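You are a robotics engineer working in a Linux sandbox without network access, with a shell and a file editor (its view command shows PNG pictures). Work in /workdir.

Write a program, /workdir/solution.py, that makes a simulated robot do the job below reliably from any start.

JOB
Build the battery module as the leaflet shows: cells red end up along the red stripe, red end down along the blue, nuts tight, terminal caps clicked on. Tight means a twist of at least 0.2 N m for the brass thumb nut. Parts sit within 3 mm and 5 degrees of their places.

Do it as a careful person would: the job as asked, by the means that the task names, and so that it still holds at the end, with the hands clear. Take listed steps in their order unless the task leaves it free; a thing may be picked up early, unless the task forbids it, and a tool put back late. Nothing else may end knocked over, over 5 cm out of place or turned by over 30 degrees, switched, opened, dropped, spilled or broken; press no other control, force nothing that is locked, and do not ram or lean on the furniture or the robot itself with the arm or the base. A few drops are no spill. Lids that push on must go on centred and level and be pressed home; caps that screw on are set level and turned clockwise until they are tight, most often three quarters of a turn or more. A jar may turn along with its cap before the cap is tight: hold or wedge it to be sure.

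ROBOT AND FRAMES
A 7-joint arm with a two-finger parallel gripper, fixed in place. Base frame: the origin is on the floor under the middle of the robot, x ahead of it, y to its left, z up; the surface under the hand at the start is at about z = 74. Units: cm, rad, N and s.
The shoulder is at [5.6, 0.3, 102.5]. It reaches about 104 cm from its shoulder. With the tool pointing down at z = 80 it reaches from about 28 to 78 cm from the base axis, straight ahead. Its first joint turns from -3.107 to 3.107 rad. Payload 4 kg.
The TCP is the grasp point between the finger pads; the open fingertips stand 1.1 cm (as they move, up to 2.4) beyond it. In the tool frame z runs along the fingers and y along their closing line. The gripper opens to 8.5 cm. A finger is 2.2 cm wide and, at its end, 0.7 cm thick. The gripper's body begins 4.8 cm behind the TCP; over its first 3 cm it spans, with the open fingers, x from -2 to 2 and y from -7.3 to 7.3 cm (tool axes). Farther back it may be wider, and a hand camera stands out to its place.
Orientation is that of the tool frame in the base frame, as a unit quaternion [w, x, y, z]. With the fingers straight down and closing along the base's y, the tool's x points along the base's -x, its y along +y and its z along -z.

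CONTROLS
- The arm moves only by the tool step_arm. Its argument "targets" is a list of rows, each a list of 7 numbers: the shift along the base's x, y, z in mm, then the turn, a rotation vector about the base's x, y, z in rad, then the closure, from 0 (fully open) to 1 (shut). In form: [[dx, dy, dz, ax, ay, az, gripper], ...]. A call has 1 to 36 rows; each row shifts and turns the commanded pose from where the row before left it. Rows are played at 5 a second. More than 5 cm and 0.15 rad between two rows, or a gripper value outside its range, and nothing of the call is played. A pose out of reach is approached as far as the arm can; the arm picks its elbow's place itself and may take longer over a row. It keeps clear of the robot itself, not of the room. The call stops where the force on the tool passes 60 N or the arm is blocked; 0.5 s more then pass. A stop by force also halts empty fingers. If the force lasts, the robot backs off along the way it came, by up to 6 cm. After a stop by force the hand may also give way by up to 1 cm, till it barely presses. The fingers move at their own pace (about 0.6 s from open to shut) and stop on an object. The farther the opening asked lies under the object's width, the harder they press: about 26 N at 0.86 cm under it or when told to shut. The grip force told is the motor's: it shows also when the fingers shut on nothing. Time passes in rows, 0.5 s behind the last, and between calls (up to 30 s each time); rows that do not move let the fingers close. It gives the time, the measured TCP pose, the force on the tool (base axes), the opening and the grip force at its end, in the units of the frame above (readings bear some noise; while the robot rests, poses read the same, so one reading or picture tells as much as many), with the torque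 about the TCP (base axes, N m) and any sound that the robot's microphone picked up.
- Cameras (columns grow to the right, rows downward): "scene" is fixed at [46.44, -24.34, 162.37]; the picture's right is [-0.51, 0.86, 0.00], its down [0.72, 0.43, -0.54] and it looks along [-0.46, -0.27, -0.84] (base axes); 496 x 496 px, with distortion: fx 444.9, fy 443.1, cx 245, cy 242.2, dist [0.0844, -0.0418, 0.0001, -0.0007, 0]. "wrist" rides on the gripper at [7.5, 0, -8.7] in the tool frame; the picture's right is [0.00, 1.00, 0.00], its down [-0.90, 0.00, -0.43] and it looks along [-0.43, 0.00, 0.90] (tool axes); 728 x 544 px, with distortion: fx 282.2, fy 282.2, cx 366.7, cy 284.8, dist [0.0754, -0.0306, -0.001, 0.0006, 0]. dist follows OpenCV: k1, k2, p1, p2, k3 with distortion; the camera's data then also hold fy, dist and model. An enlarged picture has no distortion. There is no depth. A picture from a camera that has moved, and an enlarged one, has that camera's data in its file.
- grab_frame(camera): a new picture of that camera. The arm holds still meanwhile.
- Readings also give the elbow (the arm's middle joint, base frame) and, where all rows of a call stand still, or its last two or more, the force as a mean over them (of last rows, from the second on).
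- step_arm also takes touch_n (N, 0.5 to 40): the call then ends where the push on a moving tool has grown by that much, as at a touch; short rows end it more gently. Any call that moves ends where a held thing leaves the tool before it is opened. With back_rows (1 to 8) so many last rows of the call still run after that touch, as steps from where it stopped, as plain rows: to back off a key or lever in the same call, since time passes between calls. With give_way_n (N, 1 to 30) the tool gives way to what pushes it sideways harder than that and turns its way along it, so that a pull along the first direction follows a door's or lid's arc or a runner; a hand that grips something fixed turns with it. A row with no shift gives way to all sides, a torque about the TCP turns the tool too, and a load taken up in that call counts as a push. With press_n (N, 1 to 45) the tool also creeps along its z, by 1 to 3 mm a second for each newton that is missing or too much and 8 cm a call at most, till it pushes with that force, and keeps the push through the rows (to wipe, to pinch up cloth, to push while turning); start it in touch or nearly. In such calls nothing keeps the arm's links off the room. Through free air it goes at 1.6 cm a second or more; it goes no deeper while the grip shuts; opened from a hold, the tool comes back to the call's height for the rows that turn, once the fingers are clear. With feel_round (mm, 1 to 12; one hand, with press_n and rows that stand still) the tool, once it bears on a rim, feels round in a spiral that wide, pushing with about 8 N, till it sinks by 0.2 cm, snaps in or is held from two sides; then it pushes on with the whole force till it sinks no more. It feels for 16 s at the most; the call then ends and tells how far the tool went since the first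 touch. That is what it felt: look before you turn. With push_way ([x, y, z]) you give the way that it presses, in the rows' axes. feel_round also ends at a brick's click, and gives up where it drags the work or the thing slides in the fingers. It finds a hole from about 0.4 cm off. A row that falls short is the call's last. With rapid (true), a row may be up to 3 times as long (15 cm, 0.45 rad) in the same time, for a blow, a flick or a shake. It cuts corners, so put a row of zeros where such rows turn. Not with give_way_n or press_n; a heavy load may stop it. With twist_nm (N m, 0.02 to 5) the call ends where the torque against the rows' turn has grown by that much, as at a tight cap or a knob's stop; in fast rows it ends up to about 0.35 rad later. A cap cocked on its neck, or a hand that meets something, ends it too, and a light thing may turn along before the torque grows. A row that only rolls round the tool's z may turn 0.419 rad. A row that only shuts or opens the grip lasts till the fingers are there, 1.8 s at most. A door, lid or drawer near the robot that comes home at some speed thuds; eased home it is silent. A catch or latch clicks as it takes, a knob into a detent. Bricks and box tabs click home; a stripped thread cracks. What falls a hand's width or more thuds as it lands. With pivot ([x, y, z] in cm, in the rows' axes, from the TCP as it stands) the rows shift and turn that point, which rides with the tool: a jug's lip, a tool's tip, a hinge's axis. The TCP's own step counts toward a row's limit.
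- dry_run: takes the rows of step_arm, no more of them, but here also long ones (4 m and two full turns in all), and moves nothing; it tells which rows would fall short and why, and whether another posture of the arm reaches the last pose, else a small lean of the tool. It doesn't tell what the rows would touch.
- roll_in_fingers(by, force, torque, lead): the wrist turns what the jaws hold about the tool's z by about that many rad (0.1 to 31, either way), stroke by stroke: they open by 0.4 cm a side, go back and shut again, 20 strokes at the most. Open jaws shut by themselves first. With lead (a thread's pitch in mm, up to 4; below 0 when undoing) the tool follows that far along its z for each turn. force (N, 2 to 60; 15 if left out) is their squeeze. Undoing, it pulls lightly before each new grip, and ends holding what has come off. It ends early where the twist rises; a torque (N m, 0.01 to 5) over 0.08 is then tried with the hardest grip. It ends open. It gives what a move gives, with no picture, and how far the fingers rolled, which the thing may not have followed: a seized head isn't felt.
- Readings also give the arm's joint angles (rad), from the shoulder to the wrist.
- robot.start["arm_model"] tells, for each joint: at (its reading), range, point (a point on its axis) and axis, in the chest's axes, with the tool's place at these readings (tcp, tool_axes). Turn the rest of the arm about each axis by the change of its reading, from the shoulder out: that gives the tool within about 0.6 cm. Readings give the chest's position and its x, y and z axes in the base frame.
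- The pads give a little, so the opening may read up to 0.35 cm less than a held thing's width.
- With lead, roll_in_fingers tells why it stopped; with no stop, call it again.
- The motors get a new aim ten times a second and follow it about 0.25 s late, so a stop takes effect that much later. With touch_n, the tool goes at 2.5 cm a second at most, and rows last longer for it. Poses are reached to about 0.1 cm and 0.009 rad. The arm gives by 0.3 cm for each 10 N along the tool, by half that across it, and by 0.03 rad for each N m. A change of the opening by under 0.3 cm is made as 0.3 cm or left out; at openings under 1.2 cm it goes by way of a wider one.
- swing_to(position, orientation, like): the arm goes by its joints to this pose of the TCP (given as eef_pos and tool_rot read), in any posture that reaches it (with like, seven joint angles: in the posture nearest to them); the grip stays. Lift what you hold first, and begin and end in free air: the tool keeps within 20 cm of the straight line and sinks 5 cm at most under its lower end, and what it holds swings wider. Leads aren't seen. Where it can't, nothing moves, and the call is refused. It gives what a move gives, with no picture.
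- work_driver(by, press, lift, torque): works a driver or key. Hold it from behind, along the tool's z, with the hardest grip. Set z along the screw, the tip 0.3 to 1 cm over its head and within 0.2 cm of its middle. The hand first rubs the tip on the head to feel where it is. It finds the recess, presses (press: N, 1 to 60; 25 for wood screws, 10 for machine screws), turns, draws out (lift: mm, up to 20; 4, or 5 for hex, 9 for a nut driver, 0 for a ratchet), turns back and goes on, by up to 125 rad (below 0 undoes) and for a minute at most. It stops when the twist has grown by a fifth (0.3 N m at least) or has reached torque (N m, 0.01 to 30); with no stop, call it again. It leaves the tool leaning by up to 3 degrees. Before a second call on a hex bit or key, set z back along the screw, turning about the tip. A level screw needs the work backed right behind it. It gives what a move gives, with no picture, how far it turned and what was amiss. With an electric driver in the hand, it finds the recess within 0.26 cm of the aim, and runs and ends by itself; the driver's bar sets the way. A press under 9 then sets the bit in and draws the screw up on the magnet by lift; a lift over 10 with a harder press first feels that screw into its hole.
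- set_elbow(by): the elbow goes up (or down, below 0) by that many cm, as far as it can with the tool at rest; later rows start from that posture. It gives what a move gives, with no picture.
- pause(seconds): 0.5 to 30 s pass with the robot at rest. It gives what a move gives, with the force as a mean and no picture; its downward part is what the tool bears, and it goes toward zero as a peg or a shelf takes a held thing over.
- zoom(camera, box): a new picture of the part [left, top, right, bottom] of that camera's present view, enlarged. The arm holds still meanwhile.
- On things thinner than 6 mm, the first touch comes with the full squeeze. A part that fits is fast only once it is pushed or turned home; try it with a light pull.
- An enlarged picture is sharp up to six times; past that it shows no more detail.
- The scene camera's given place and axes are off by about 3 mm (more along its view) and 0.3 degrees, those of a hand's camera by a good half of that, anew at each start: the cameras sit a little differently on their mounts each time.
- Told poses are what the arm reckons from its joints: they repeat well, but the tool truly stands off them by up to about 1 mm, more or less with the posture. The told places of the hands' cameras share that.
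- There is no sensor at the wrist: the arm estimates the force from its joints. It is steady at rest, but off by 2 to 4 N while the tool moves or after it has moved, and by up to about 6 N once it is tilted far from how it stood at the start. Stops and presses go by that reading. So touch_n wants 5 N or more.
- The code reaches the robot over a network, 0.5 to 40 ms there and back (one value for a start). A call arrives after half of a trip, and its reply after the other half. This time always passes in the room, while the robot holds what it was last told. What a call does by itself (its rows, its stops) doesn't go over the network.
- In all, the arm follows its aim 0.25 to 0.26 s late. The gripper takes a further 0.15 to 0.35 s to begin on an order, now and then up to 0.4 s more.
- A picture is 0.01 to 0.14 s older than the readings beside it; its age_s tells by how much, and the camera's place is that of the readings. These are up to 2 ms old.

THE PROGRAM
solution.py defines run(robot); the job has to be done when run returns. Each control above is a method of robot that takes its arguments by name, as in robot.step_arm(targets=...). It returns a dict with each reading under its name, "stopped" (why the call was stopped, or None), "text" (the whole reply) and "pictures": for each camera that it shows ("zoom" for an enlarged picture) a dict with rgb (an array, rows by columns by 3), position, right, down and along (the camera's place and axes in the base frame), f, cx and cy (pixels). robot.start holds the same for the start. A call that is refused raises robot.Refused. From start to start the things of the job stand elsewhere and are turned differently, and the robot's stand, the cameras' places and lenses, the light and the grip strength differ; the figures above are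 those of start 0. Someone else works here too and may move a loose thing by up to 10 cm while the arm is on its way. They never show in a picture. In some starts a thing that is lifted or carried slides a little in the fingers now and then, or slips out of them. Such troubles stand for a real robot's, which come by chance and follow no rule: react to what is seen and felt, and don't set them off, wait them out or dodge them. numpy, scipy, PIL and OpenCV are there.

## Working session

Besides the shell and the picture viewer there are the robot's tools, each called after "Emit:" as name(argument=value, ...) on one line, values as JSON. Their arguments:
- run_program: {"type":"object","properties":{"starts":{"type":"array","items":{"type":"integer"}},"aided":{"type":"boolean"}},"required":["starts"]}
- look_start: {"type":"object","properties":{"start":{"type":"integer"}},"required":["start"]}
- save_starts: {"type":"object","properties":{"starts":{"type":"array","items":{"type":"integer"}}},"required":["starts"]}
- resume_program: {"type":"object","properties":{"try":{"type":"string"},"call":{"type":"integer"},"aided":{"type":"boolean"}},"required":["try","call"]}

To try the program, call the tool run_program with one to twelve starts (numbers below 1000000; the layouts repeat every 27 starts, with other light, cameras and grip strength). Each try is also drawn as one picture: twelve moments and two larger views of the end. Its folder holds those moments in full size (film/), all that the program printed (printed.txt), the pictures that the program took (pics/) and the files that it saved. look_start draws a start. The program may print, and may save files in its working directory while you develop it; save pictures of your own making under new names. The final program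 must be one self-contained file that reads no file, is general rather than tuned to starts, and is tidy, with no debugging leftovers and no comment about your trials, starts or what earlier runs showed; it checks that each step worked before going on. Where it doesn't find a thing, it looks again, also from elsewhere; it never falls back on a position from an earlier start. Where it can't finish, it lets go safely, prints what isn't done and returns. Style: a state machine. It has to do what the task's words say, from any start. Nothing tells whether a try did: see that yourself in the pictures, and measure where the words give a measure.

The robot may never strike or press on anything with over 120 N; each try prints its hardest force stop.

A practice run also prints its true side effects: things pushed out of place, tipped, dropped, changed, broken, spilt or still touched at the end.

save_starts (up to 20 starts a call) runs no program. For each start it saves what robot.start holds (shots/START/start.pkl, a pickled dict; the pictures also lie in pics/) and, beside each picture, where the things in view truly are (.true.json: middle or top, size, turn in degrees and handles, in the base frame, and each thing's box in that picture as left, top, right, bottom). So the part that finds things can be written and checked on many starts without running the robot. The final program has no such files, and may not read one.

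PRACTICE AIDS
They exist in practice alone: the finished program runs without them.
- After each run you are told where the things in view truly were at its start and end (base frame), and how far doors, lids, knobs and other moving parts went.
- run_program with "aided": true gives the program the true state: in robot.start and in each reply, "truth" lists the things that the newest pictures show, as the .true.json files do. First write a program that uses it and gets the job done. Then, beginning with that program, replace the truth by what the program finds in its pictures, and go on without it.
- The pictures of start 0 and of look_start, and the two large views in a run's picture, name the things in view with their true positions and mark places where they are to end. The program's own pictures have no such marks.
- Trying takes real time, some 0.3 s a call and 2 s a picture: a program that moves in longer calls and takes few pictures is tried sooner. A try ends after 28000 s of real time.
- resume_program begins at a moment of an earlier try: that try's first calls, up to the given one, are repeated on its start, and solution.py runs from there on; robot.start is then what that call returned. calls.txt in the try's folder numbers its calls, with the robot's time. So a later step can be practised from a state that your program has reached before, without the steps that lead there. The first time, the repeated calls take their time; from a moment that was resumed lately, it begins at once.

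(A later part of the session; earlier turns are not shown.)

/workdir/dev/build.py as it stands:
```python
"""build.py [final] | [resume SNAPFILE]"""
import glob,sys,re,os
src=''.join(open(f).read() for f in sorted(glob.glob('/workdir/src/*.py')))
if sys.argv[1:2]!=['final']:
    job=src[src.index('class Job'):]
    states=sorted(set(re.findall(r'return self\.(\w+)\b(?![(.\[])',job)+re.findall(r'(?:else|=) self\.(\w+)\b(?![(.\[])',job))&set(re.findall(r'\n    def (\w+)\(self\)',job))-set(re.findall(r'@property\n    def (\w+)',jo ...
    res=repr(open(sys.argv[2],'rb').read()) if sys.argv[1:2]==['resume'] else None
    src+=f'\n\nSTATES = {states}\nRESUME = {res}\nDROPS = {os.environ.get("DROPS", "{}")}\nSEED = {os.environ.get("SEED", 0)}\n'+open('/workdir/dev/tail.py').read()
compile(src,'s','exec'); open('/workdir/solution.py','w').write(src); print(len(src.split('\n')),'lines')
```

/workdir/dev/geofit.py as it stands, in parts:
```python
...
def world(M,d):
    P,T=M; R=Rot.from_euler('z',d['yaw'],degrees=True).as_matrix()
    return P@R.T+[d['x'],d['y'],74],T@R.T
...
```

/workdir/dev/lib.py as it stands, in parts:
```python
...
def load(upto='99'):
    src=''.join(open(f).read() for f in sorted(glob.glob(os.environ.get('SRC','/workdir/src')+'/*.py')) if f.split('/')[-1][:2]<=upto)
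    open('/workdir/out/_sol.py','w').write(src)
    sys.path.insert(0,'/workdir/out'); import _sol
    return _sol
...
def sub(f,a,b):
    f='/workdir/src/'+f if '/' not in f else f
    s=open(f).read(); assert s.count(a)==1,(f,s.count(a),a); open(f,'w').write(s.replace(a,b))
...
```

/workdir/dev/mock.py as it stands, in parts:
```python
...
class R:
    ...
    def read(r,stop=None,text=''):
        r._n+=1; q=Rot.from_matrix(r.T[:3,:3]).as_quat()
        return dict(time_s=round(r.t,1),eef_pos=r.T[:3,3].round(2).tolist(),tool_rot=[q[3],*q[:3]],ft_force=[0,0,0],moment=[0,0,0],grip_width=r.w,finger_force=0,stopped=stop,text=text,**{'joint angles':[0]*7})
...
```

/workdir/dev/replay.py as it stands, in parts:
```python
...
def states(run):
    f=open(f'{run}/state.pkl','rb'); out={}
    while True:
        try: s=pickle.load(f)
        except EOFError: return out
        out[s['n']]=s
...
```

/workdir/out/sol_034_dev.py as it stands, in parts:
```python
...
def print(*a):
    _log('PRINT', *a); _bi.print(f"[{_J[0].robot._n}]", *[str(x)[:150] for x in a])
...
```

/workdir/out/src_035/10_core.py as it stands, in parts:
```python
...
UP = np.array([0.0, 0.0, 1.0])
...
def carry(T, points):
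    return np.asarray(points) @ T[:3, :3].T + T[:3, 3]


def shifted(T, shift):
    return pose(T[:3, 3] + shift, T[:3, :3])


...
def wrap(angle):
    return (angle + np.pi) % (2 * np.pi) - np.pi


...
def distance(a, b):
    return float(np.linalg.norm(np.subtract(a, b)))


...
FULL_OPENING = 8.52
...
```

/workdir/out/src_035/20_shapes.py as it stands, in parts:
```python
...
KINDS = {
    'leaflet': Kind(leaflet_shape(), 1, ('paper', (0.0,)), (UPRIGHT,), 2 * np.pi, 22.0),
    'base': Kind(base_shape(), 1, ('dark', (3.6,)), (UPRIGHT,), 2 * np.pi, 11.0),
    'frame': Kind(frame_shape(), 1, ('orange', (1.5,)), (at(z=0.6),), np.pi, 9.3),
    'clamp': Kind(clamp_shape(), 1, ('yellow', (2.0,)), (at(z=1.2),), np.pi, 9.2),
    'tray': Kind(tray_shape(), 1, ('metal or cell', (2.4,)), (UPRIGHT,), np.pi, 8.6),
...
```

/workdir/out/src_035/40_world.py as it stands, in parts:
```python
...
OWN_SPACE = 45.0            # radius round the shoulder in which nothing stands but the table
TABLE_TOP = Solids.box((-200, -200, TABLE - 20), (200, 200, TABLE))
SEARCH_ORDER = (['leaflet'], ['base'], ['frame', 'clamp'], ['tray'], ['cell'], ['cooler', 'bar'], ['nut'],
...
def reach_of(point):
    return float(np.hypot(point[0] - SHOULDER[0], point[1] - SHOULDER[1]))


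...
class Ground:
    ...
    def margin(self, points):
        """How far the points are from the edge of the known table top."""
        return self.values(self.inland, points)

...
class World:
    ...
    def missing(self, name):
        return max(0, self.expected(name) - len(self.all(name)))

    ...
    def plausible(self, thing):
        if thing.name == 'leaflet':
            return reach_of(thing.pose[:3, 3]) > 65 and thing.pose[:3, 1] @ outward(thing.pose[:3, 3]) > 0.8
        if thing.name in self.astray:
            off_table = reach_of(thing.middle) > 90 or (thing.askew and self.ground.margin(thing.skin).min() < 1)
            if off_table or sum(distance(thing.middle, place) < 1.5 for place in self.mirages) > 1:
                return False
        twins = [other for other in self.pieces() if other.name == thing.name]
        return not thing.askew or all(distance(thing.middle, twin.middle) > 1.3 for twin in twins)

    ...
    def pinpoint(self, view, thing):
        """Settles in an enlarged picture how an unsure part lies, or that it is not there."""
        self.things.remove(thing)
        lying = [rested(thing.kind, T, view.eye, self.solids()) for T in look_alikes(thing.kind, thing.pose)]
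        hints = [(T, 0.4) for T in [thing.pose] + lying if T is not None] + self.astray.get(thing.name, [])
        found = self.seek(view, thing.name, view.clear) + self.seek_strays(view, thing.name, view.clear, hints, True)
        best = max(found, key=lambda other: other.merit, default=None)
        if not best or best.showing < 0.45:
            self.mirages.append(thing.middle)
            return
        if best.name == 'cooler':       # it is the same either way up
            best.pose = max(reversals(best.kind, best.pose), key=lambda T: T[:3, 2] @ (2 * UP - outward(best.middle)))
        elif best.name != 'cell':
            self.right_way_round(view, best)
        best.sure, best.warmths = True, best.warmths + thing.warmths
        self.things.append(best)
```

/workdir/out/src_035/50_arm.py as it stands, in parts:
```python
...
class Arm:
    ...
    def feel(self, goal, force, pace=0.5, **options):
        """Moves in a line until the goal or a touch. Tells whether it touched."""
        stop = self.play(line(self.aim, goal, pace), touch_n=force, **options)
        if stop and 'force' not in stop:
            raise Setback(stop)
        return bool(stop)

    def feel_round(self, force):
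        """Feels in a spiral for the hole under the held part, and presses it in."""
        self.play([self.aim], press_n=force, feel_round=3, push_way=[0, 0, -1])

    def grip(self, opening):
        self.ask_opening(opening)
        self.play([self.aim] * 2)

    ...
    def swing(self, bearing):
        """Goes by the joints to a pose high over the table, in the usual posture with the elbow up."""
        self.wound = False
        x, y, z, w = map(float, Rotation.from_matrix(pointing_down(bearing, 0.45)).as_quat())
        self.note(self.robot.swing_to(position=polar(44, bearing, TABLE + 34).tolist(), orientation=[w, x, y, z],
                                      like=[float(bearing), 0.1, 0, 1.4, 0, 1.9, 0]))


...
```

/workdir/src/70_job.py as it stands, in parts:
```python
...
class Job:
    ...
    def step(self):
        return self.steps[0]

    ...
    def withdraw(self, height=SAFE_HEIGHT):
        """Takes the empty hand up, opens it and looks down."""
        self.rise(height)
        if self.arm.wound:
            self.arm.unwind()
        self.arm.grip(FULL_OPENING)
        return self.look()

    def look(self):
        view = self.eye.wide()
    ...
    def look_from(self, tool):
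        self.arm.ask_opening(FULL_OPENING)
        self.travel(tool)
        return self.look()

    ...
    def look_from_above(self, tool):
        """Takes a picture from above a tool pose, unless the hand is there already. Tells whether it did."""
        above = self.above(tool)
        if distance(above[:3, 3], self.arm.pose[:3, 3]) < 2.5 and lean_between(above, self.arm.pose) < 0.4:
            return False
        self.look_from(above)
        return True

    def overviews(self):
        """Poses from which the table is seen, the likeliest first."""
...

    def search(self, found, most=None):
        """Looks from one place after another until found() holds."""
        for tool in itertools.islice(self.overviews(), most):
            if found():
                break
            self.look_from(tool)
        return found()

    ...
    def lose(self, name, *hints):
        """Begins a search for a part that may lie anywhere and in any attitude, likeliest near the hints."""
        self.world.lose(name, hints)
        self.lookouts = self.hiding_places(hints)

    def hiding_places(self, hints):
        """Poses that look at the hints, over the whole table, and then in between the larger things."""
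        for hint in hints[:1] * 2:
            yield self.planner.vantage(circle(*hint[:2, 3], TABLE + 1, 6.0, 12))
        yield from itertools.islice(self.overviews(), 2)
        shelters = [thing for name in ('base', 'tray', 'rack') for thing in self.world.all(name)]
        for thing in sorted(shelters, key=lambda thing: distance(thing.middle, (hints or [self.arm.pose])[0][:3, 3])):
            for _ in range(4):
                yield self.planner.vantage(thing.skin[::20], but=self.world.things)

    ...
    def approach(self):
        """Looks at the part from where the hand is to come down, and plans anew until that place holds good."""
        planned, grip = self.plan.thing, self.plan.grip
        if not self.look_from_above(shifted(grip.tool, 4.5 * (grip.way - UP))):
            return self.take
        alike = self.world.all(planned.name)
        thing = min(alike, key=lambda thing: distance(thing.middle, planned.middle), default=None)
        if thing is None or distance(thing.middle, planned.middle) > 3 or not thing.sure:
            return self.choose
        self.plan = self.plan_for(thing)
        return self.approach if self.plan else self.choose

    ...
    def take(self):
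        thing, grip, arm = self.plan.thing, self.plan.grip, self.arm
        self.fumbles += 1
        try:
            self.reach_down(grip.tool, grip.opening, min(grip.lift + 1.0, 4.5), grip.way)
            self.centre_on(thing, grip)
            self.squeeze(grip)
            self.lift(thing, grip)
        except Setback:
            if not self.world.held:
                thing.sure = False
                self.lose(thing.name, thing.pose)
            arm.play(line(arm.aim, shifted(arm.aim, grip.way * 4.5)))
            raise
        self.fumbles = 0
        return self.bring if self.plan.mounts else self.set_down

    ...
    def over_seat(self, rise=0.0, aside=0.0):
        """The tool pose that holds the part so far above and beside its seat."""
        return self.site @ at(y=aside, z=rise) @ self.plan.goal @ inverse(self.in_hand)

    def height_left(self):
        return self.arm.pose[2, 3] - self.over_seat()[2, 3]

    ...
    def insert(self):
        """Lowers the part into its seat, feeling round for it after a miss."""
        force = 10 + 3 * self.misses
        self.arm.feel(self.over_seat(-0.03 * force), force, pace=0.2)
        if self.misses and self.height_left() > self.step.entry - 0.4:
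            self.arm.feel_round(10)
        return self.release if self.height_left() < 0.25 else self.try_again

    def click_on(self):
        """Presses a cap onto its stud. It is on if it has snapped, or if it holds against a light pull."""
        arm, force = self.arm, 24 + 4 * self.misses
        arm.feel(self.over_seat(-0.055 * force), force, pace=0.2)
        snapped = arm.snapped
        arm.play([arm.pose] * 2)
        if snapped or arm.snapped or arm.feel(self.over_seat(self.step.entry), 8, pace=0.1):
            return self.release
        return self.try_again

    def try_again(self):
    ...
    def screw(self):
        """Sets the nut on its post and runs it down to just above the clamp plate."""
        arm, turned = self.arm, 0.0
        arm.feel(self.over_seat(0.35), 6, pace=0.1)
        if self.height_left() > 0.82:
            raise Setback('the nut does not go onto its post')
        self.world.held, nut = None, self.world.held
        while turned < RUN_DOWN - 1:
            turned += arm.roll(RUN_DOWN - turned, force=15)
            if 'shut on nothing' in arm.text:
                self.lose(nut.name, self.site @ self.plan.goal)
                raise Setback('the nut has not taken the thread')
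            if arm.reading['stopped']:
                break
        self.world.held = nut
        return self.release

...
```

View /workdir/out/m.png

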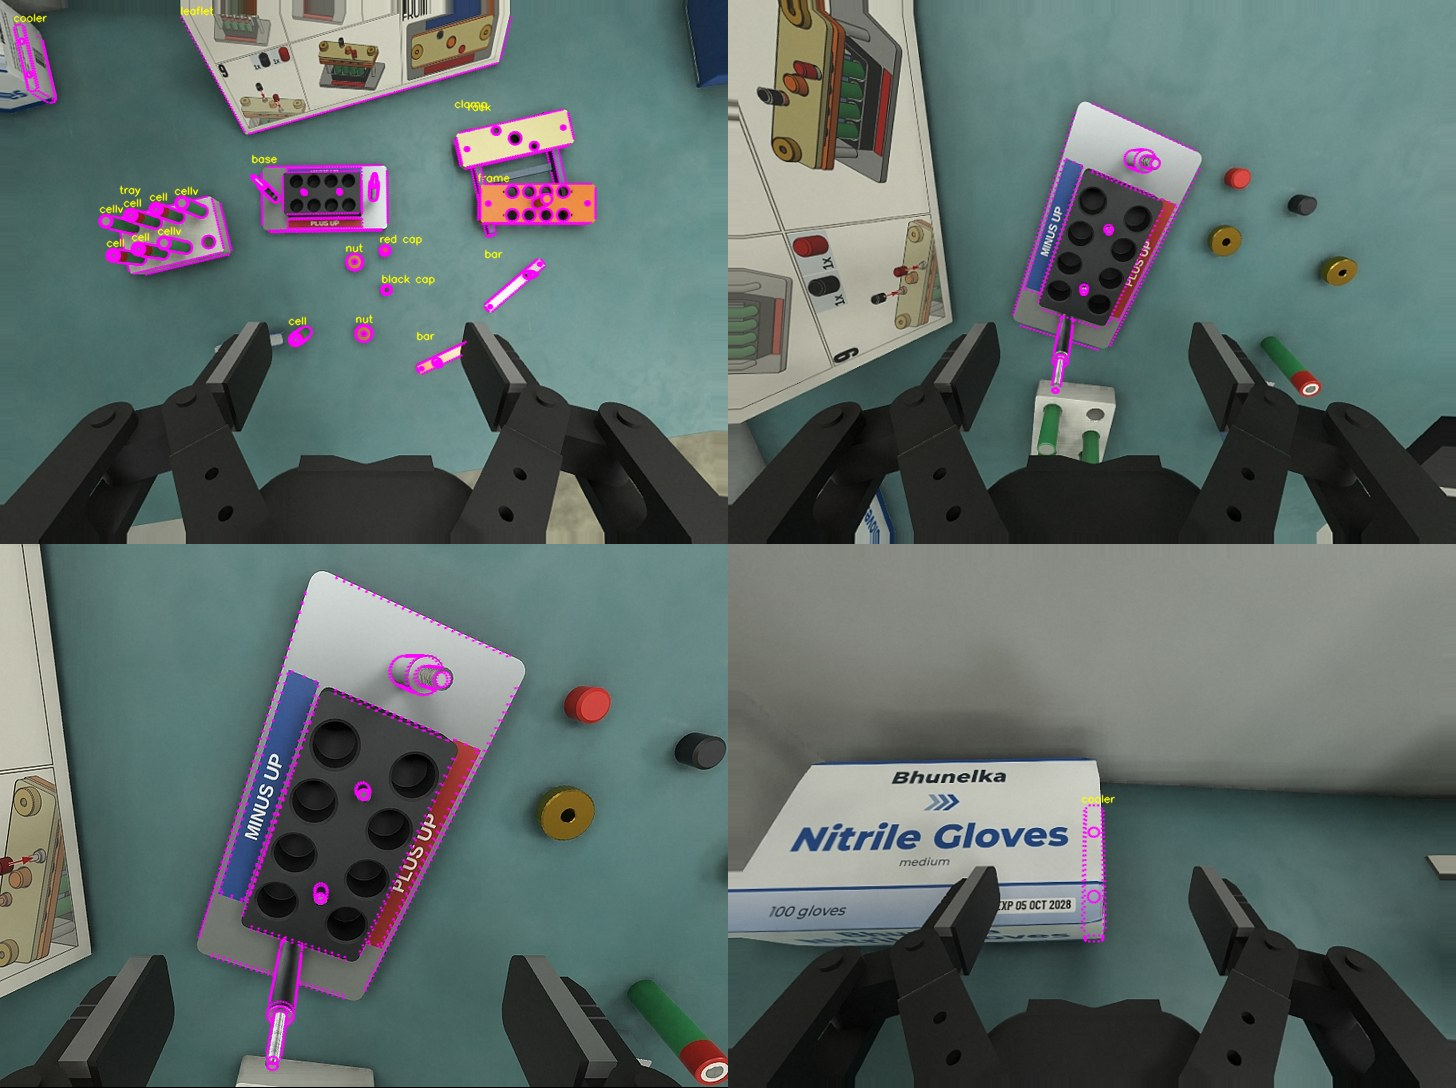

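```bash
cd /workdir && cat > dev/t_phantom.py <<'E'
import sys; sys.path.insert(0,'/workdir/dev')
from lib import *; import replay as R
S=load()
import collections
rows=[]; first=collections.defaultdict(list); atake=collections.defaultdict(list)
for run in sorted(glob.glob('/workdir/runs/02[37]_*')+glob.glob('/workdir/runs/03[349]_*')):
    if not os.path.exists(run+'/state.pkl'): continue
    st=R.states(run); ns=sorted(st); seen=set()
    for n in ns:
        for a,T,m,wa,sh in st[n]['things']:
            r=S.reach_of(S.carry(T,S.KINDS[a].middle))
            if a!='leaflet' and r>84:
                key=(a,)+tuple(np.round(T[:2,3]/4))
                if key not in seen: seen.add(key); print(run.split('/')[-1],n,a,T[:3,3].round(0),'reach %.0f merit %.2f'%(r,m))
    log=open(run+'/log.txt').read().split('\n')
    k=next(int(l[1:].split()[0]) for l in log if 'STATE choose' in l)
    nv=sum(1 for l in log if ' update ' in l and int(l[1:].split()[0])<=k)
    n=min(x for x in ns if x>k)
    th=st[n]['things']; w=sorted(th,key=lambda t:t[2])[:2]
    rows.append(f"{run.split('/')[-1][-3:]}:{nv}v "+','.join(f'{t[0][:4]}{t[2]:.2f}' for t in w))
print(' | '.join(rows))
E
python dev/t_phantom.py
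```

```text
023_start88 9 bar [91. 43. 74.] reach 95 merit 1.90
023_start91 7 clamp [ 30. -82.  75.] reach 86 merit 2.20
023_start91 56 bar [ 94. -42.  74.] reach 98 merit 1.81
023_start91 93 bar [ 94. -48.  74.] reach 101 merit 1.68
023_start91 229 bar [ -13. -100.   74.] reach 102 merit 1.88
023_start92 7 clamp [ 35. -79.  75.] reach 84 merit 2.27
027_start18 99 bar [ 70. -65.  74.] reach 91 merit 2.02
027_start22 446 bar [ 94. -25.  74.] reach 91 merit 1.69
027_start22 458 bar [ 91. -18.  74.] reach 87 merit 1.51
027_start22 468 bar [100. -20.  74.] reach 96 merit 1.69
027_start22 481 bar [ 88. -19.  74.] reach 84 merit 1.69
027_start22 489 bar [ 98. -11.  74.] reach 93 merit 1.71
027_start22 511 bar [ 98. -12.  74.] reach 93 merit 1.64
034_start427 7 bar [90. 53. 74.] reach 100 merit 1.80
034_start430 7 bar [96. 39. 74.] reach 98 merit 1.78
039_start448 7 bar [101. -34.  74.] reach 101 merit 1.77
039_start448 162 bar [104. -42.  74.] reach 106 merit 1.74
039_start450 71 bar [91. 52. 74.] reach 100 merit 1.84
039_start452 7 cooler [95. 38. 74.] reach 97 merit 1.71
039_start452 27 bar [91. 42. 74.] reach 95 merit 2.03
039_start452 33 bar [91. 42. 74.] reach 95 merit 2.01
039_start452 122 bar [ 71. -78.  74.] reach 102 merit 2.04
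t81:3v cell1.94,rack1.95 | t82:2v cell1.65,cell1.92 | t83:2v cell1.95,rack1.96 | t84:1v cell1.92,cell1.93 | t85:1v rack1.66,cell1.80 | t86:2v rack1.92,cell1.94 | t87:2v rack1.89,cell1.93 | t88:2v cell1.69,cell1.90 | t89:1v cell1.93,cell1.97 | t91:1v cell1.77,cell1.86 | t92:2v cell1.74,rack1.92 | t93:2v cell1.61,cell1.77 | t14:2v cell1.76,rack1.90 | t15:2v cell1.69,cell1.77 | t16:3v rack1.79,cell1.92 | t17:2v rack1.83,cell1.93 | t18:2v cell1.97,cell1.98 | t19:2v cell1.96,cell1.99 | t20:4v cell2.05,cell2.06 | t21:1v cell1.67,cell1.74 | t22:4v cell1.51,cell1.54 | t23:2v rack1.77,cell1.85 | t24:1v cell1.85,cell1.86 | t25:2v cell1.95,cell1.95 | 318:2v cell1.86,cell1.91 | 319:2v cell1.69,cell1.89 | 322:1v bar1.75,cell1.76 | 329:2v cell1.89,rack1.89 | 330:4v cell1.74,cell1.87 | 360:3v cell1.68,cell1.85 | 373:2v cell1.73,cell1.76 | 386:1v leaf1.92,cell1.95 | 391:2v rack1.69,cell1.82 | 394:2v cell1.70,cell1.80 | 397:2v cell1.99,cell2.05 | 402:1v cell1.78,cell1.84 | 419:2v cell1.69,cell1.89 | 420:1v cell1.77,cell1.86 | 421:3v rack1.84,cell2.00 | 422:4v cell1.50,cell1.89 | 423:1v cell1.62,cool1.85 | 424:2v cell1.97,cell2.02 | 425:2v rack1.45,cell1.95 | 426:1v cell1.79,cell1.81 | 427:2v cell1.86,rack1.89 | 428:2v rack1.92,cell2.02 | 429:2v cell1.89,cell1.95 | 430:1v cell1.66,cell1.76 | 443:2v cell1.75,cell1.88 | 444:2v cell1.77,cell1.89 | 445:2v rack1.74,cell1.93 | 446:2v cell1.75,rack1.87 | 447:1v cell1.74,cell1.76 | 448:2v rack1.78,cell1.93 | 449:1v rack1.79,cell1.96 | 450:2v bar1.65,rack1.76 | 451:2v cell1.93,cell2.00 | 452:1v cool1.71,bar1.87 | 453:1v cell1.75,cell1.78 | 454:1v cell1.82,cell1.85
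```

```bash
cd /workdir && python - <<'E'
import re,glob,numpy as np
v=[]
for f in sorted(glob.glob('runs/02[37]*/log.txt')+glob.glob('runs/03[349]*/log.txt')):
    L=open(f).read().split('\n')
    for i,l in enumerate(L):
        if 'STATE screw' in l:
            left=float(re.search(r'left (\S+)',L[i+1]).group(1))
            z0=[float(re.search(r'p \[[^\]]*, ([\d.]+)\]',x).group(1)) for x in L[i-3:i] if ' p [' in x][-1]
            x=L[i+2]; z1=float(re.search(r'p \[[^\]]*, ([\d.]+)\]',x).group(1)); row=re.search(r'stopped in row (\d+)',x)
            v.append((round(left-(z0-z1),2),int(row.group(1)) if row else 0,z1,f.split('/')[1]))
v.sort(); print(len(v)); print(np.percentile([x[0] for x in v],[0,5,25,50,75,95,100])); print(v[-10:]); print(v[:4]); print(np.percentile([x[2] for x in v],[0,5,25,50,75,95,100]))
E
grep -n "def vantage" -A32 src/60_plan.py; grep -n "def overhang" -A8 src/60_plan.py; grep -n "def effort" -A16 src/60_plan.py
```

```text
117
[0.39 0.56 0.62 0.66 0.69 0.76 0.83]
[(0.74, 12, 86.3, '034_start421'), (0.75, 8, 86.22, '023_start89'), (0.75, 9, 86.33, '027_start23'), (0.76, 9, 86.26, '034_start429'), (0.76, 12, 86.34, '039_start443'), (0.76, 12, 86.38, '033_start402'), (0.77, 8, 86.29, '034_start430'), (0.77, 12, 86.34, '039_start450'), (0.78, 8, 86.32, '023_start92'), (0.83, 12, 86.33, '039_start443')]
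[(0.39, 0, 86.35, '023_start85'), (0.52, 0, 86.26, '039_start445'), (0.54, 10, 86.23, '023_start88'), (0.54, 11, 86.29, '027_start17')]
[86.17  86.228 86.26  86.29  86.33  86.372 86.53 ]
451:    def vantage(self, points, but=()):
452-        """The tool pose from which the camera sees these points best, and otherwise than before."""
453-        middle, blockers, solids = points.mean(0), self.world.solids(but), self.world.solids()
454-        back = 7.0 + 1.2 * np.linalg.norm(points - middle, axis=1).max()
455-        options = []
456-        for yaw, tilt, more in itertools.product(bearing_of(middle) + YAWS[::2], (-0.2, 0.25, 0.6, 0.9), (0, 5, 12)):
457-            axes = pointing_down(yaw, tilt)
458-            tool = within_reach(pose(middle - axes @ (3, 0, back + more), axes))
459-            sight = middle - carry(tool, CAMERA)
460-            alike = sum(max(0.0, 1 - angle_between(sight, middle - eye)) for eye in self.visited
461-                        if distance(middle, eye) < 2 * np.linalg.norm(sight))
462-            options.append((self.effort(tool, 0) + 0.06 * np.linalg.norm(sight) + 1.5 * alike + 0.4 * abs(tilt - 0.4)
463-                            + 3 * max(0.0, angle_between(sight, axes @ (-0.3, 0, 1)) - 0.3)
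464-                            + 1.5 * np.var(points @ unit(sight)) / np.var(points, axis=0).sum()
465-                            + 0.1 * lean_between(tool, self.arm.pose)
466-                            + 3 * blockers.crossed(points, middle - sight).mean(), tool))
467-        for cost, tool in sorted(options, key=lambda option: option[0]):
468-            if np.isfinite(cost) and hand_room(tool, FULL_OPENING, solids) > 1.5:
469-                self.visited.append(carry(tool, CAMERA))
470-                return tool
471-        raise Setback('there is no place to look from')
472-
473-    def way(self, start, goal, opening, load):
474-        """Poses that lead from start to goal above the things on the table; load is held, in the tool's frame."""
475-        others = self.world.solids(but=[self.world.held])
476-        points = np.vstack([*hand_skin(round(opening, 1)), load])[::2]
477-
478-        def room(poses):
479-            return others.gap(np.vstack([carry(T, points) for T in poses]), 1.5).min()
480-
481-        def raised(T, height, inward):
482-            T = shifted(T, UP * max(0.0, TABLE + height - carry(T, points)[:, 2].min()))
483-            return within_reach(shifted(T, -inward * outward(T[:3, 3])))
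233:    def overhang(self, tool):
234-        return self.world.ground.overhang(carry(tool, WRIST_CORNERS))
235-
236-    def effort(self, tool, rise):
237-        """Cost of coming down to a tool pose from so far above."""
238-        failures = sum(distance(T[:2, 3], tool[:2, 3]) < 1.5 and lean_between(T, tool) < 0.15 for T in self.shunned)
239-        return max(strain(tool), strain(shifted(tool, UP * rise))) + 0.7 * failures + self.overhang(tool)
240-
241-    # ---- taking and mounting
236:    def effort(self, tool, rise):
237-        """Cost of coming down to a tool pose from so far above."""
238-        failures = sum(distance(T[:2, 3], tool[:2, 3]) < 1.5 and lean_between(T, tool) < 0.15 for T in self.shunned)
239-        return max(strain(tool), strain(shifted(tool, UP * rise))) + 0.7 * failures + self.overhang(tool)
240-
241-    # ---- taking and mounting
242-
243-    def usable(self, thing, grips):
244-        """The grips that the arm can take without touching anything else, with their costs; the likeliest first."""
245-        others = self.world.solids(but=[thing])
246-        for grip in grips:
247-            grip.cost += self.effort(grip.tool, grip.lift)
248-        for grip in sorted((grip for grip in grips if np.isfinite(grip.cost)), key=lambda grip: grip.cost):
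249-            options = []
250-            for play, penalty in ((1.4, 0.0), (0.7, 0.5)):
251-                opening = grip.width + grip.spare + play
252-                tool = shifted(grip.tool, grip.tool[:3, 2] * min(0.0, tip_depth(grip.width) - tip_depth(opening)))
```

```bash
cd /workdir && cat > dev/t_take.py <<'E'
import sys; sys.path.insert(0,'/workdir/dev')
from lib import *; import replay as R, re, collections
S=load()
d=collections.defaultdict(list)
for run in sorted(glob.glob('/workdir/runs/027_*')+glob.glob('/workdir/runs/03[349]_*')):
    st=R.states(run); ns=sorted(st); L=open(run+'/log.txt').read().split('\n')
    for i,l in enumerate(L):
        if 'STATE take' in l:
            k=int(l[1:].split()[0]); name=re.search(r'plan (.*?) (mounts|to \[)',L[i+1]).group(1)
            later=[x for x in ns if x>k]
            if not later: continue
            s=st[later[0]]; th=[(t,f) for t,f in zip(s['things'],s['flags']) if t[0]==name]
            if not th: continue
            t,f=min(th,key=lambda t:S.distance(S.carry(t[0][1],S.KINDS[name].middle),s['tool'][:3,3]))
            d[name+('*' if f[0] else '')].append((round(float(t[2]),2),run[-3:],k))
for k,v in sorted(d.items()): v.sort(); print(k,len(v),v[len(v)//2][0],v[:5])
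E
python dev/t_take.py
```

```text
bar 100 2.33 [(2.26, '322', 265), (2.26, 't24', 281), (2.27, '394', 273), (2.27, '429', 329), (2.27, '430', 292)]
bar* 6 2.23 [(2.15, '419', 365), (2.15, '420', 281), (2.16, '419', 322), (2.23, '419', 354), (2.24, '419', 343)]
black cap 51 2.28 [(2.21, '391', 434), (2.21, '426', 429), (2.22, '445', 456), (2.23, '322', 398), (2.23, '453', 442)]
black cap* 4 2.27 [(2.13, '427', 399), (2.22, '427', 417), (2.27, '427', 451), (2.4, '427', 433)]
cell 498 2.08 [(1.57, '426', 98), (1.82, '394', 85), (1.82, '448', 82), (1.83, '422', 97), (1.83, '427', 56)]
cell* 4 2.33 [(2.25, '430', 54), (2.3, '451', 157), (2.33, '428', 213), (2.36, '423', 177)]
clamp 53 2.41 [(2.39, '446', 273), (2.4, '322', 284), (2.4, '391', 322), (2.4, '423', 318), (2.4, '425', 324)]
clamp* 3 2.38 [(2.29, '424', 374), (2.38, '373', 349), (2.42, '428', 409)]
cooler 50 2.25 [(2.01, '391', 59), (2.02, '423', 16), (2.04, '445', 58), (2.07, 't23', 38), (2.17, '426', 42)]
cooler* 2 1.74 [(1.71, '452', 16), (1.74, 't22', 560)]
frame 50 2.35 [(2.23, '445', 262), (2.24, '391', 255), (2.26, '360', 225), (2.27, '447', 232), (2.27, 't15', 232)]
frame* 2 2.36 [(2.29, '419', 245), (2.36, '419', 263)]
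nut 104 2.35 [(2.15, 't17', 426), (2.24, '391', 340), (2.27, '360', 323), (2.3, '425', 413), (2.3, 't18', 323)]
nut* 3 2.11 [(2.11, 't17', 390), (2.11, 't17', 409), (2.21, '425', 396)]
red cap 62 2.29 [(2.14, '319', 370), (2.14, 't21', 548), (2.15, 't21', 675), (2.16, '449', 395), (2.18, '427', 368)]
red cap* 1 2.28 [(2.28, '428', 539)]
```

```bash
cd /workdir && python - <<'E'
import sys; sys.path.insert(0,'dev')
from lib import *
sub('40_world.py','''        if thing.name in self.astray:
            off_table = reach_of(thing.middle) > 90 or (thing.askew and self.ground.margin(thing.skin).min() < 1)
            if off_table or sum(distance(thing.middle, place) < 1.5 for place in self.mirages) > 1:
                return False
''','''        if reach_of(thing.middle) > WORK_RANGE:
            return False
        if thing.name in self.astray:
            off_table = thing.askew and self.ground.margin(thing.skin).min() < 1
            if off_table or sum(distance(thing.middle, place) < 1.5 for place in self.mirages) > 1:
                return False
''')
sub('40_world.py','''TABLE_TOP = Solids''','''WORK_RANGE = 91.0           # what stands farther from the shoulder is not one of the parts
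GOOD_MERIT = 1.9            # a part that is seen from close by matches better than this; a look-alike does not
TABLE_TOP = Solids''')
sub('40_world.py','''        best.sure, best.warmths = True, best.warmths + thing.warmths
''','''        best.sure, best.warmths, best.merit = True, best.warmths + thing.warmths, max(best.merit, GOOD_MERIT + 0.1)
''')
sub('70_job.py','''    def search(self, found, most=None):
        """Looks from one place after another until found() holds."""
        for tool in itertools.islice(self.overviews(), most):
''','''    def search(self, found):
        """Looks from one place after another until found() holds."""
        for tool in self.overviews():
''')
sub('70_job.py','''        self.arm.grip(FULL_OPENING)
        self.arm.swing(wrap(self.bearing - 0.33))
        self.search(lambda: not any(self.world.missing(name) for name in KINDS), most=4)
''','''        """Looks over the table from two places, since the fingers hide some of it, and from more if need be."""
        self.arm.grip(FULL_OPENING)
        self.arm.swing(wrap(self.bearing - 0.33))
        for count, tool in enumerate(itertools.islice(self.overviews(), 4)):
            if count < 2 or any(map(self.world.missing, KINDS)):
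                self.look_from(tool)
''')
sub('70_job.py','''    def hiding_places(self, hints):''','''    def doubt(self, thing):
        """Has a part examined, and sought elsewhere if it is not there."""
        thing.sure = False
        self.lose(thing.name, thing.pose)

    def hiding_places(self, hints):''')
sub('70_job.py','''            if not self.world.held:
                thing.sure = False
                self.lose(thing.name, thing.pose)
''','''            if not self.world.held:
                self.doubt(thing)
''')
sub('70_job.py','''        if not self.look_from_above(shifted(grip.tool, 4.5 * (grip.way - UP))):
            return self.take
''','''        if not self.look_from_above(shifted(grip.tool, 4.5 * (grip.way - UP))):
            if planned.name == 'cell' or planned.merit > GOOD_MERIT:
                return self.take
            self.doubt(planned)
            return self.choose
''')
sub('70_job.py','''        if snapped or arm.snapped or arm.feel(self.over_seat(self.step.entry), 8, pace=0.1):
            return self.release
        return self.try_again
''','''        return self.release if snapped or arm.snapped or arm.meets_hold() else self.try_again
''')
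sub('70_job.py','''        if self.height_left() > 0.82:
''','''        if self.height_left() > 0.82 and not arm.meets_hold():
''')
sub('50_arm.py','''    def feel_round(self, force):''','''    def meets_hold(self):
        """Pulls lightly. Tells whether the held part is fast."""
        return self.feel(shifted(self.aim, UP * 1.2), 8, pace=0.1)

    def feel_round(self, force):''')
E
sed -i 's/meets_hold/resists_pull/' src/*.py; sed -i 's/"""Pulls lightly. Tells whether the held part is fast."""/"""Whether the held part is fast when it is pulled lightly."""/' src/50_arm.py; python dev/mock.py 3 2>&1 | tail -3; grep -n "merit" src/70_job.py; awk 'length>120' src/*.py | head; cat dev/t_survey.py | head -40
```

```text
[389] The module is built.
3 calls 389 sim 455 cpu 40
448:            if planned.name == 'cell' or planned.merit > GOOD_MERIT:
import sys; sys.path.insert(0,'/workdir/dev')
from lib import *
S=load('40'); trace(S)
from PIL import Image
NAMES={'module base':'base','cooling plate':'cooler','upper cell frame':'frame','clamp plate':'clamp','round battery cell':'cell','nickel bus bar':'bar','copper bus bar':'bar','red terminal cap':'red cap','black terminal cap':'black cap'}
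for s in sys.argv[1:]:
    L=pickle.load(open(f'/workdir/runs/008_start{s}/log.pkl','rb'))
    W=S.World()
    for k,i in enumerate((1,3)):
        t=time.time()
        v=S.View(L[i]['pic'],hand=hand(S,L[i])); W.update(v)
        print(s,i,round(time.time()-t,1),{n:W.missing(n) for n in S.KINDS if W.missing(n)})
        Image.fromarray(overlay(S,v,[(t.name+('v' if t.pose[2,2]<0 else ''),t.kind.shape,t.pose) for t in W.things])).save(f'/workdir/out/sv{s}_{k}.png')
    out=[]
    for t in L[0]['all']:
        c=W.all(NAMES[t['name']])
        if not c: out.append(f"{NAMES[t['name']]}:MISSING"); continue
        b=min(c,key=lambda b:S.distance(b.middle[:2],t['centre'][:2]))
        d=S.distance(b.middle[:2],t['centre'][:2]); tilt=np.degrees(np.arccos(b.pose[2,2]))
        dy=np.degrees(S.wrap(S.yaw_of(b.pose)-np.radians(t['yaw']+180*('copper' in t['name'])))) if b.kind.span else 0
        if b.name in('frame','clamp','cooler'): dy=(dy+90)%180-90
        if d>.7 or abs(dy)>2 or abs(tilt-t['tilt'])>2: out.append(f"{b.name}: d{d:.2f} yaw{dy:.0f} tilt{tilt:.0f}/{t['tilt']}")
        if b.name=='bar': out.append(f"{t['name'][:2]} {b.warmth:.2f}")
    print('   ',out)
```

```bash
cd /workdir && python dev/build.py && cp -r src out/src_040
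```

```text
3032 lines
```

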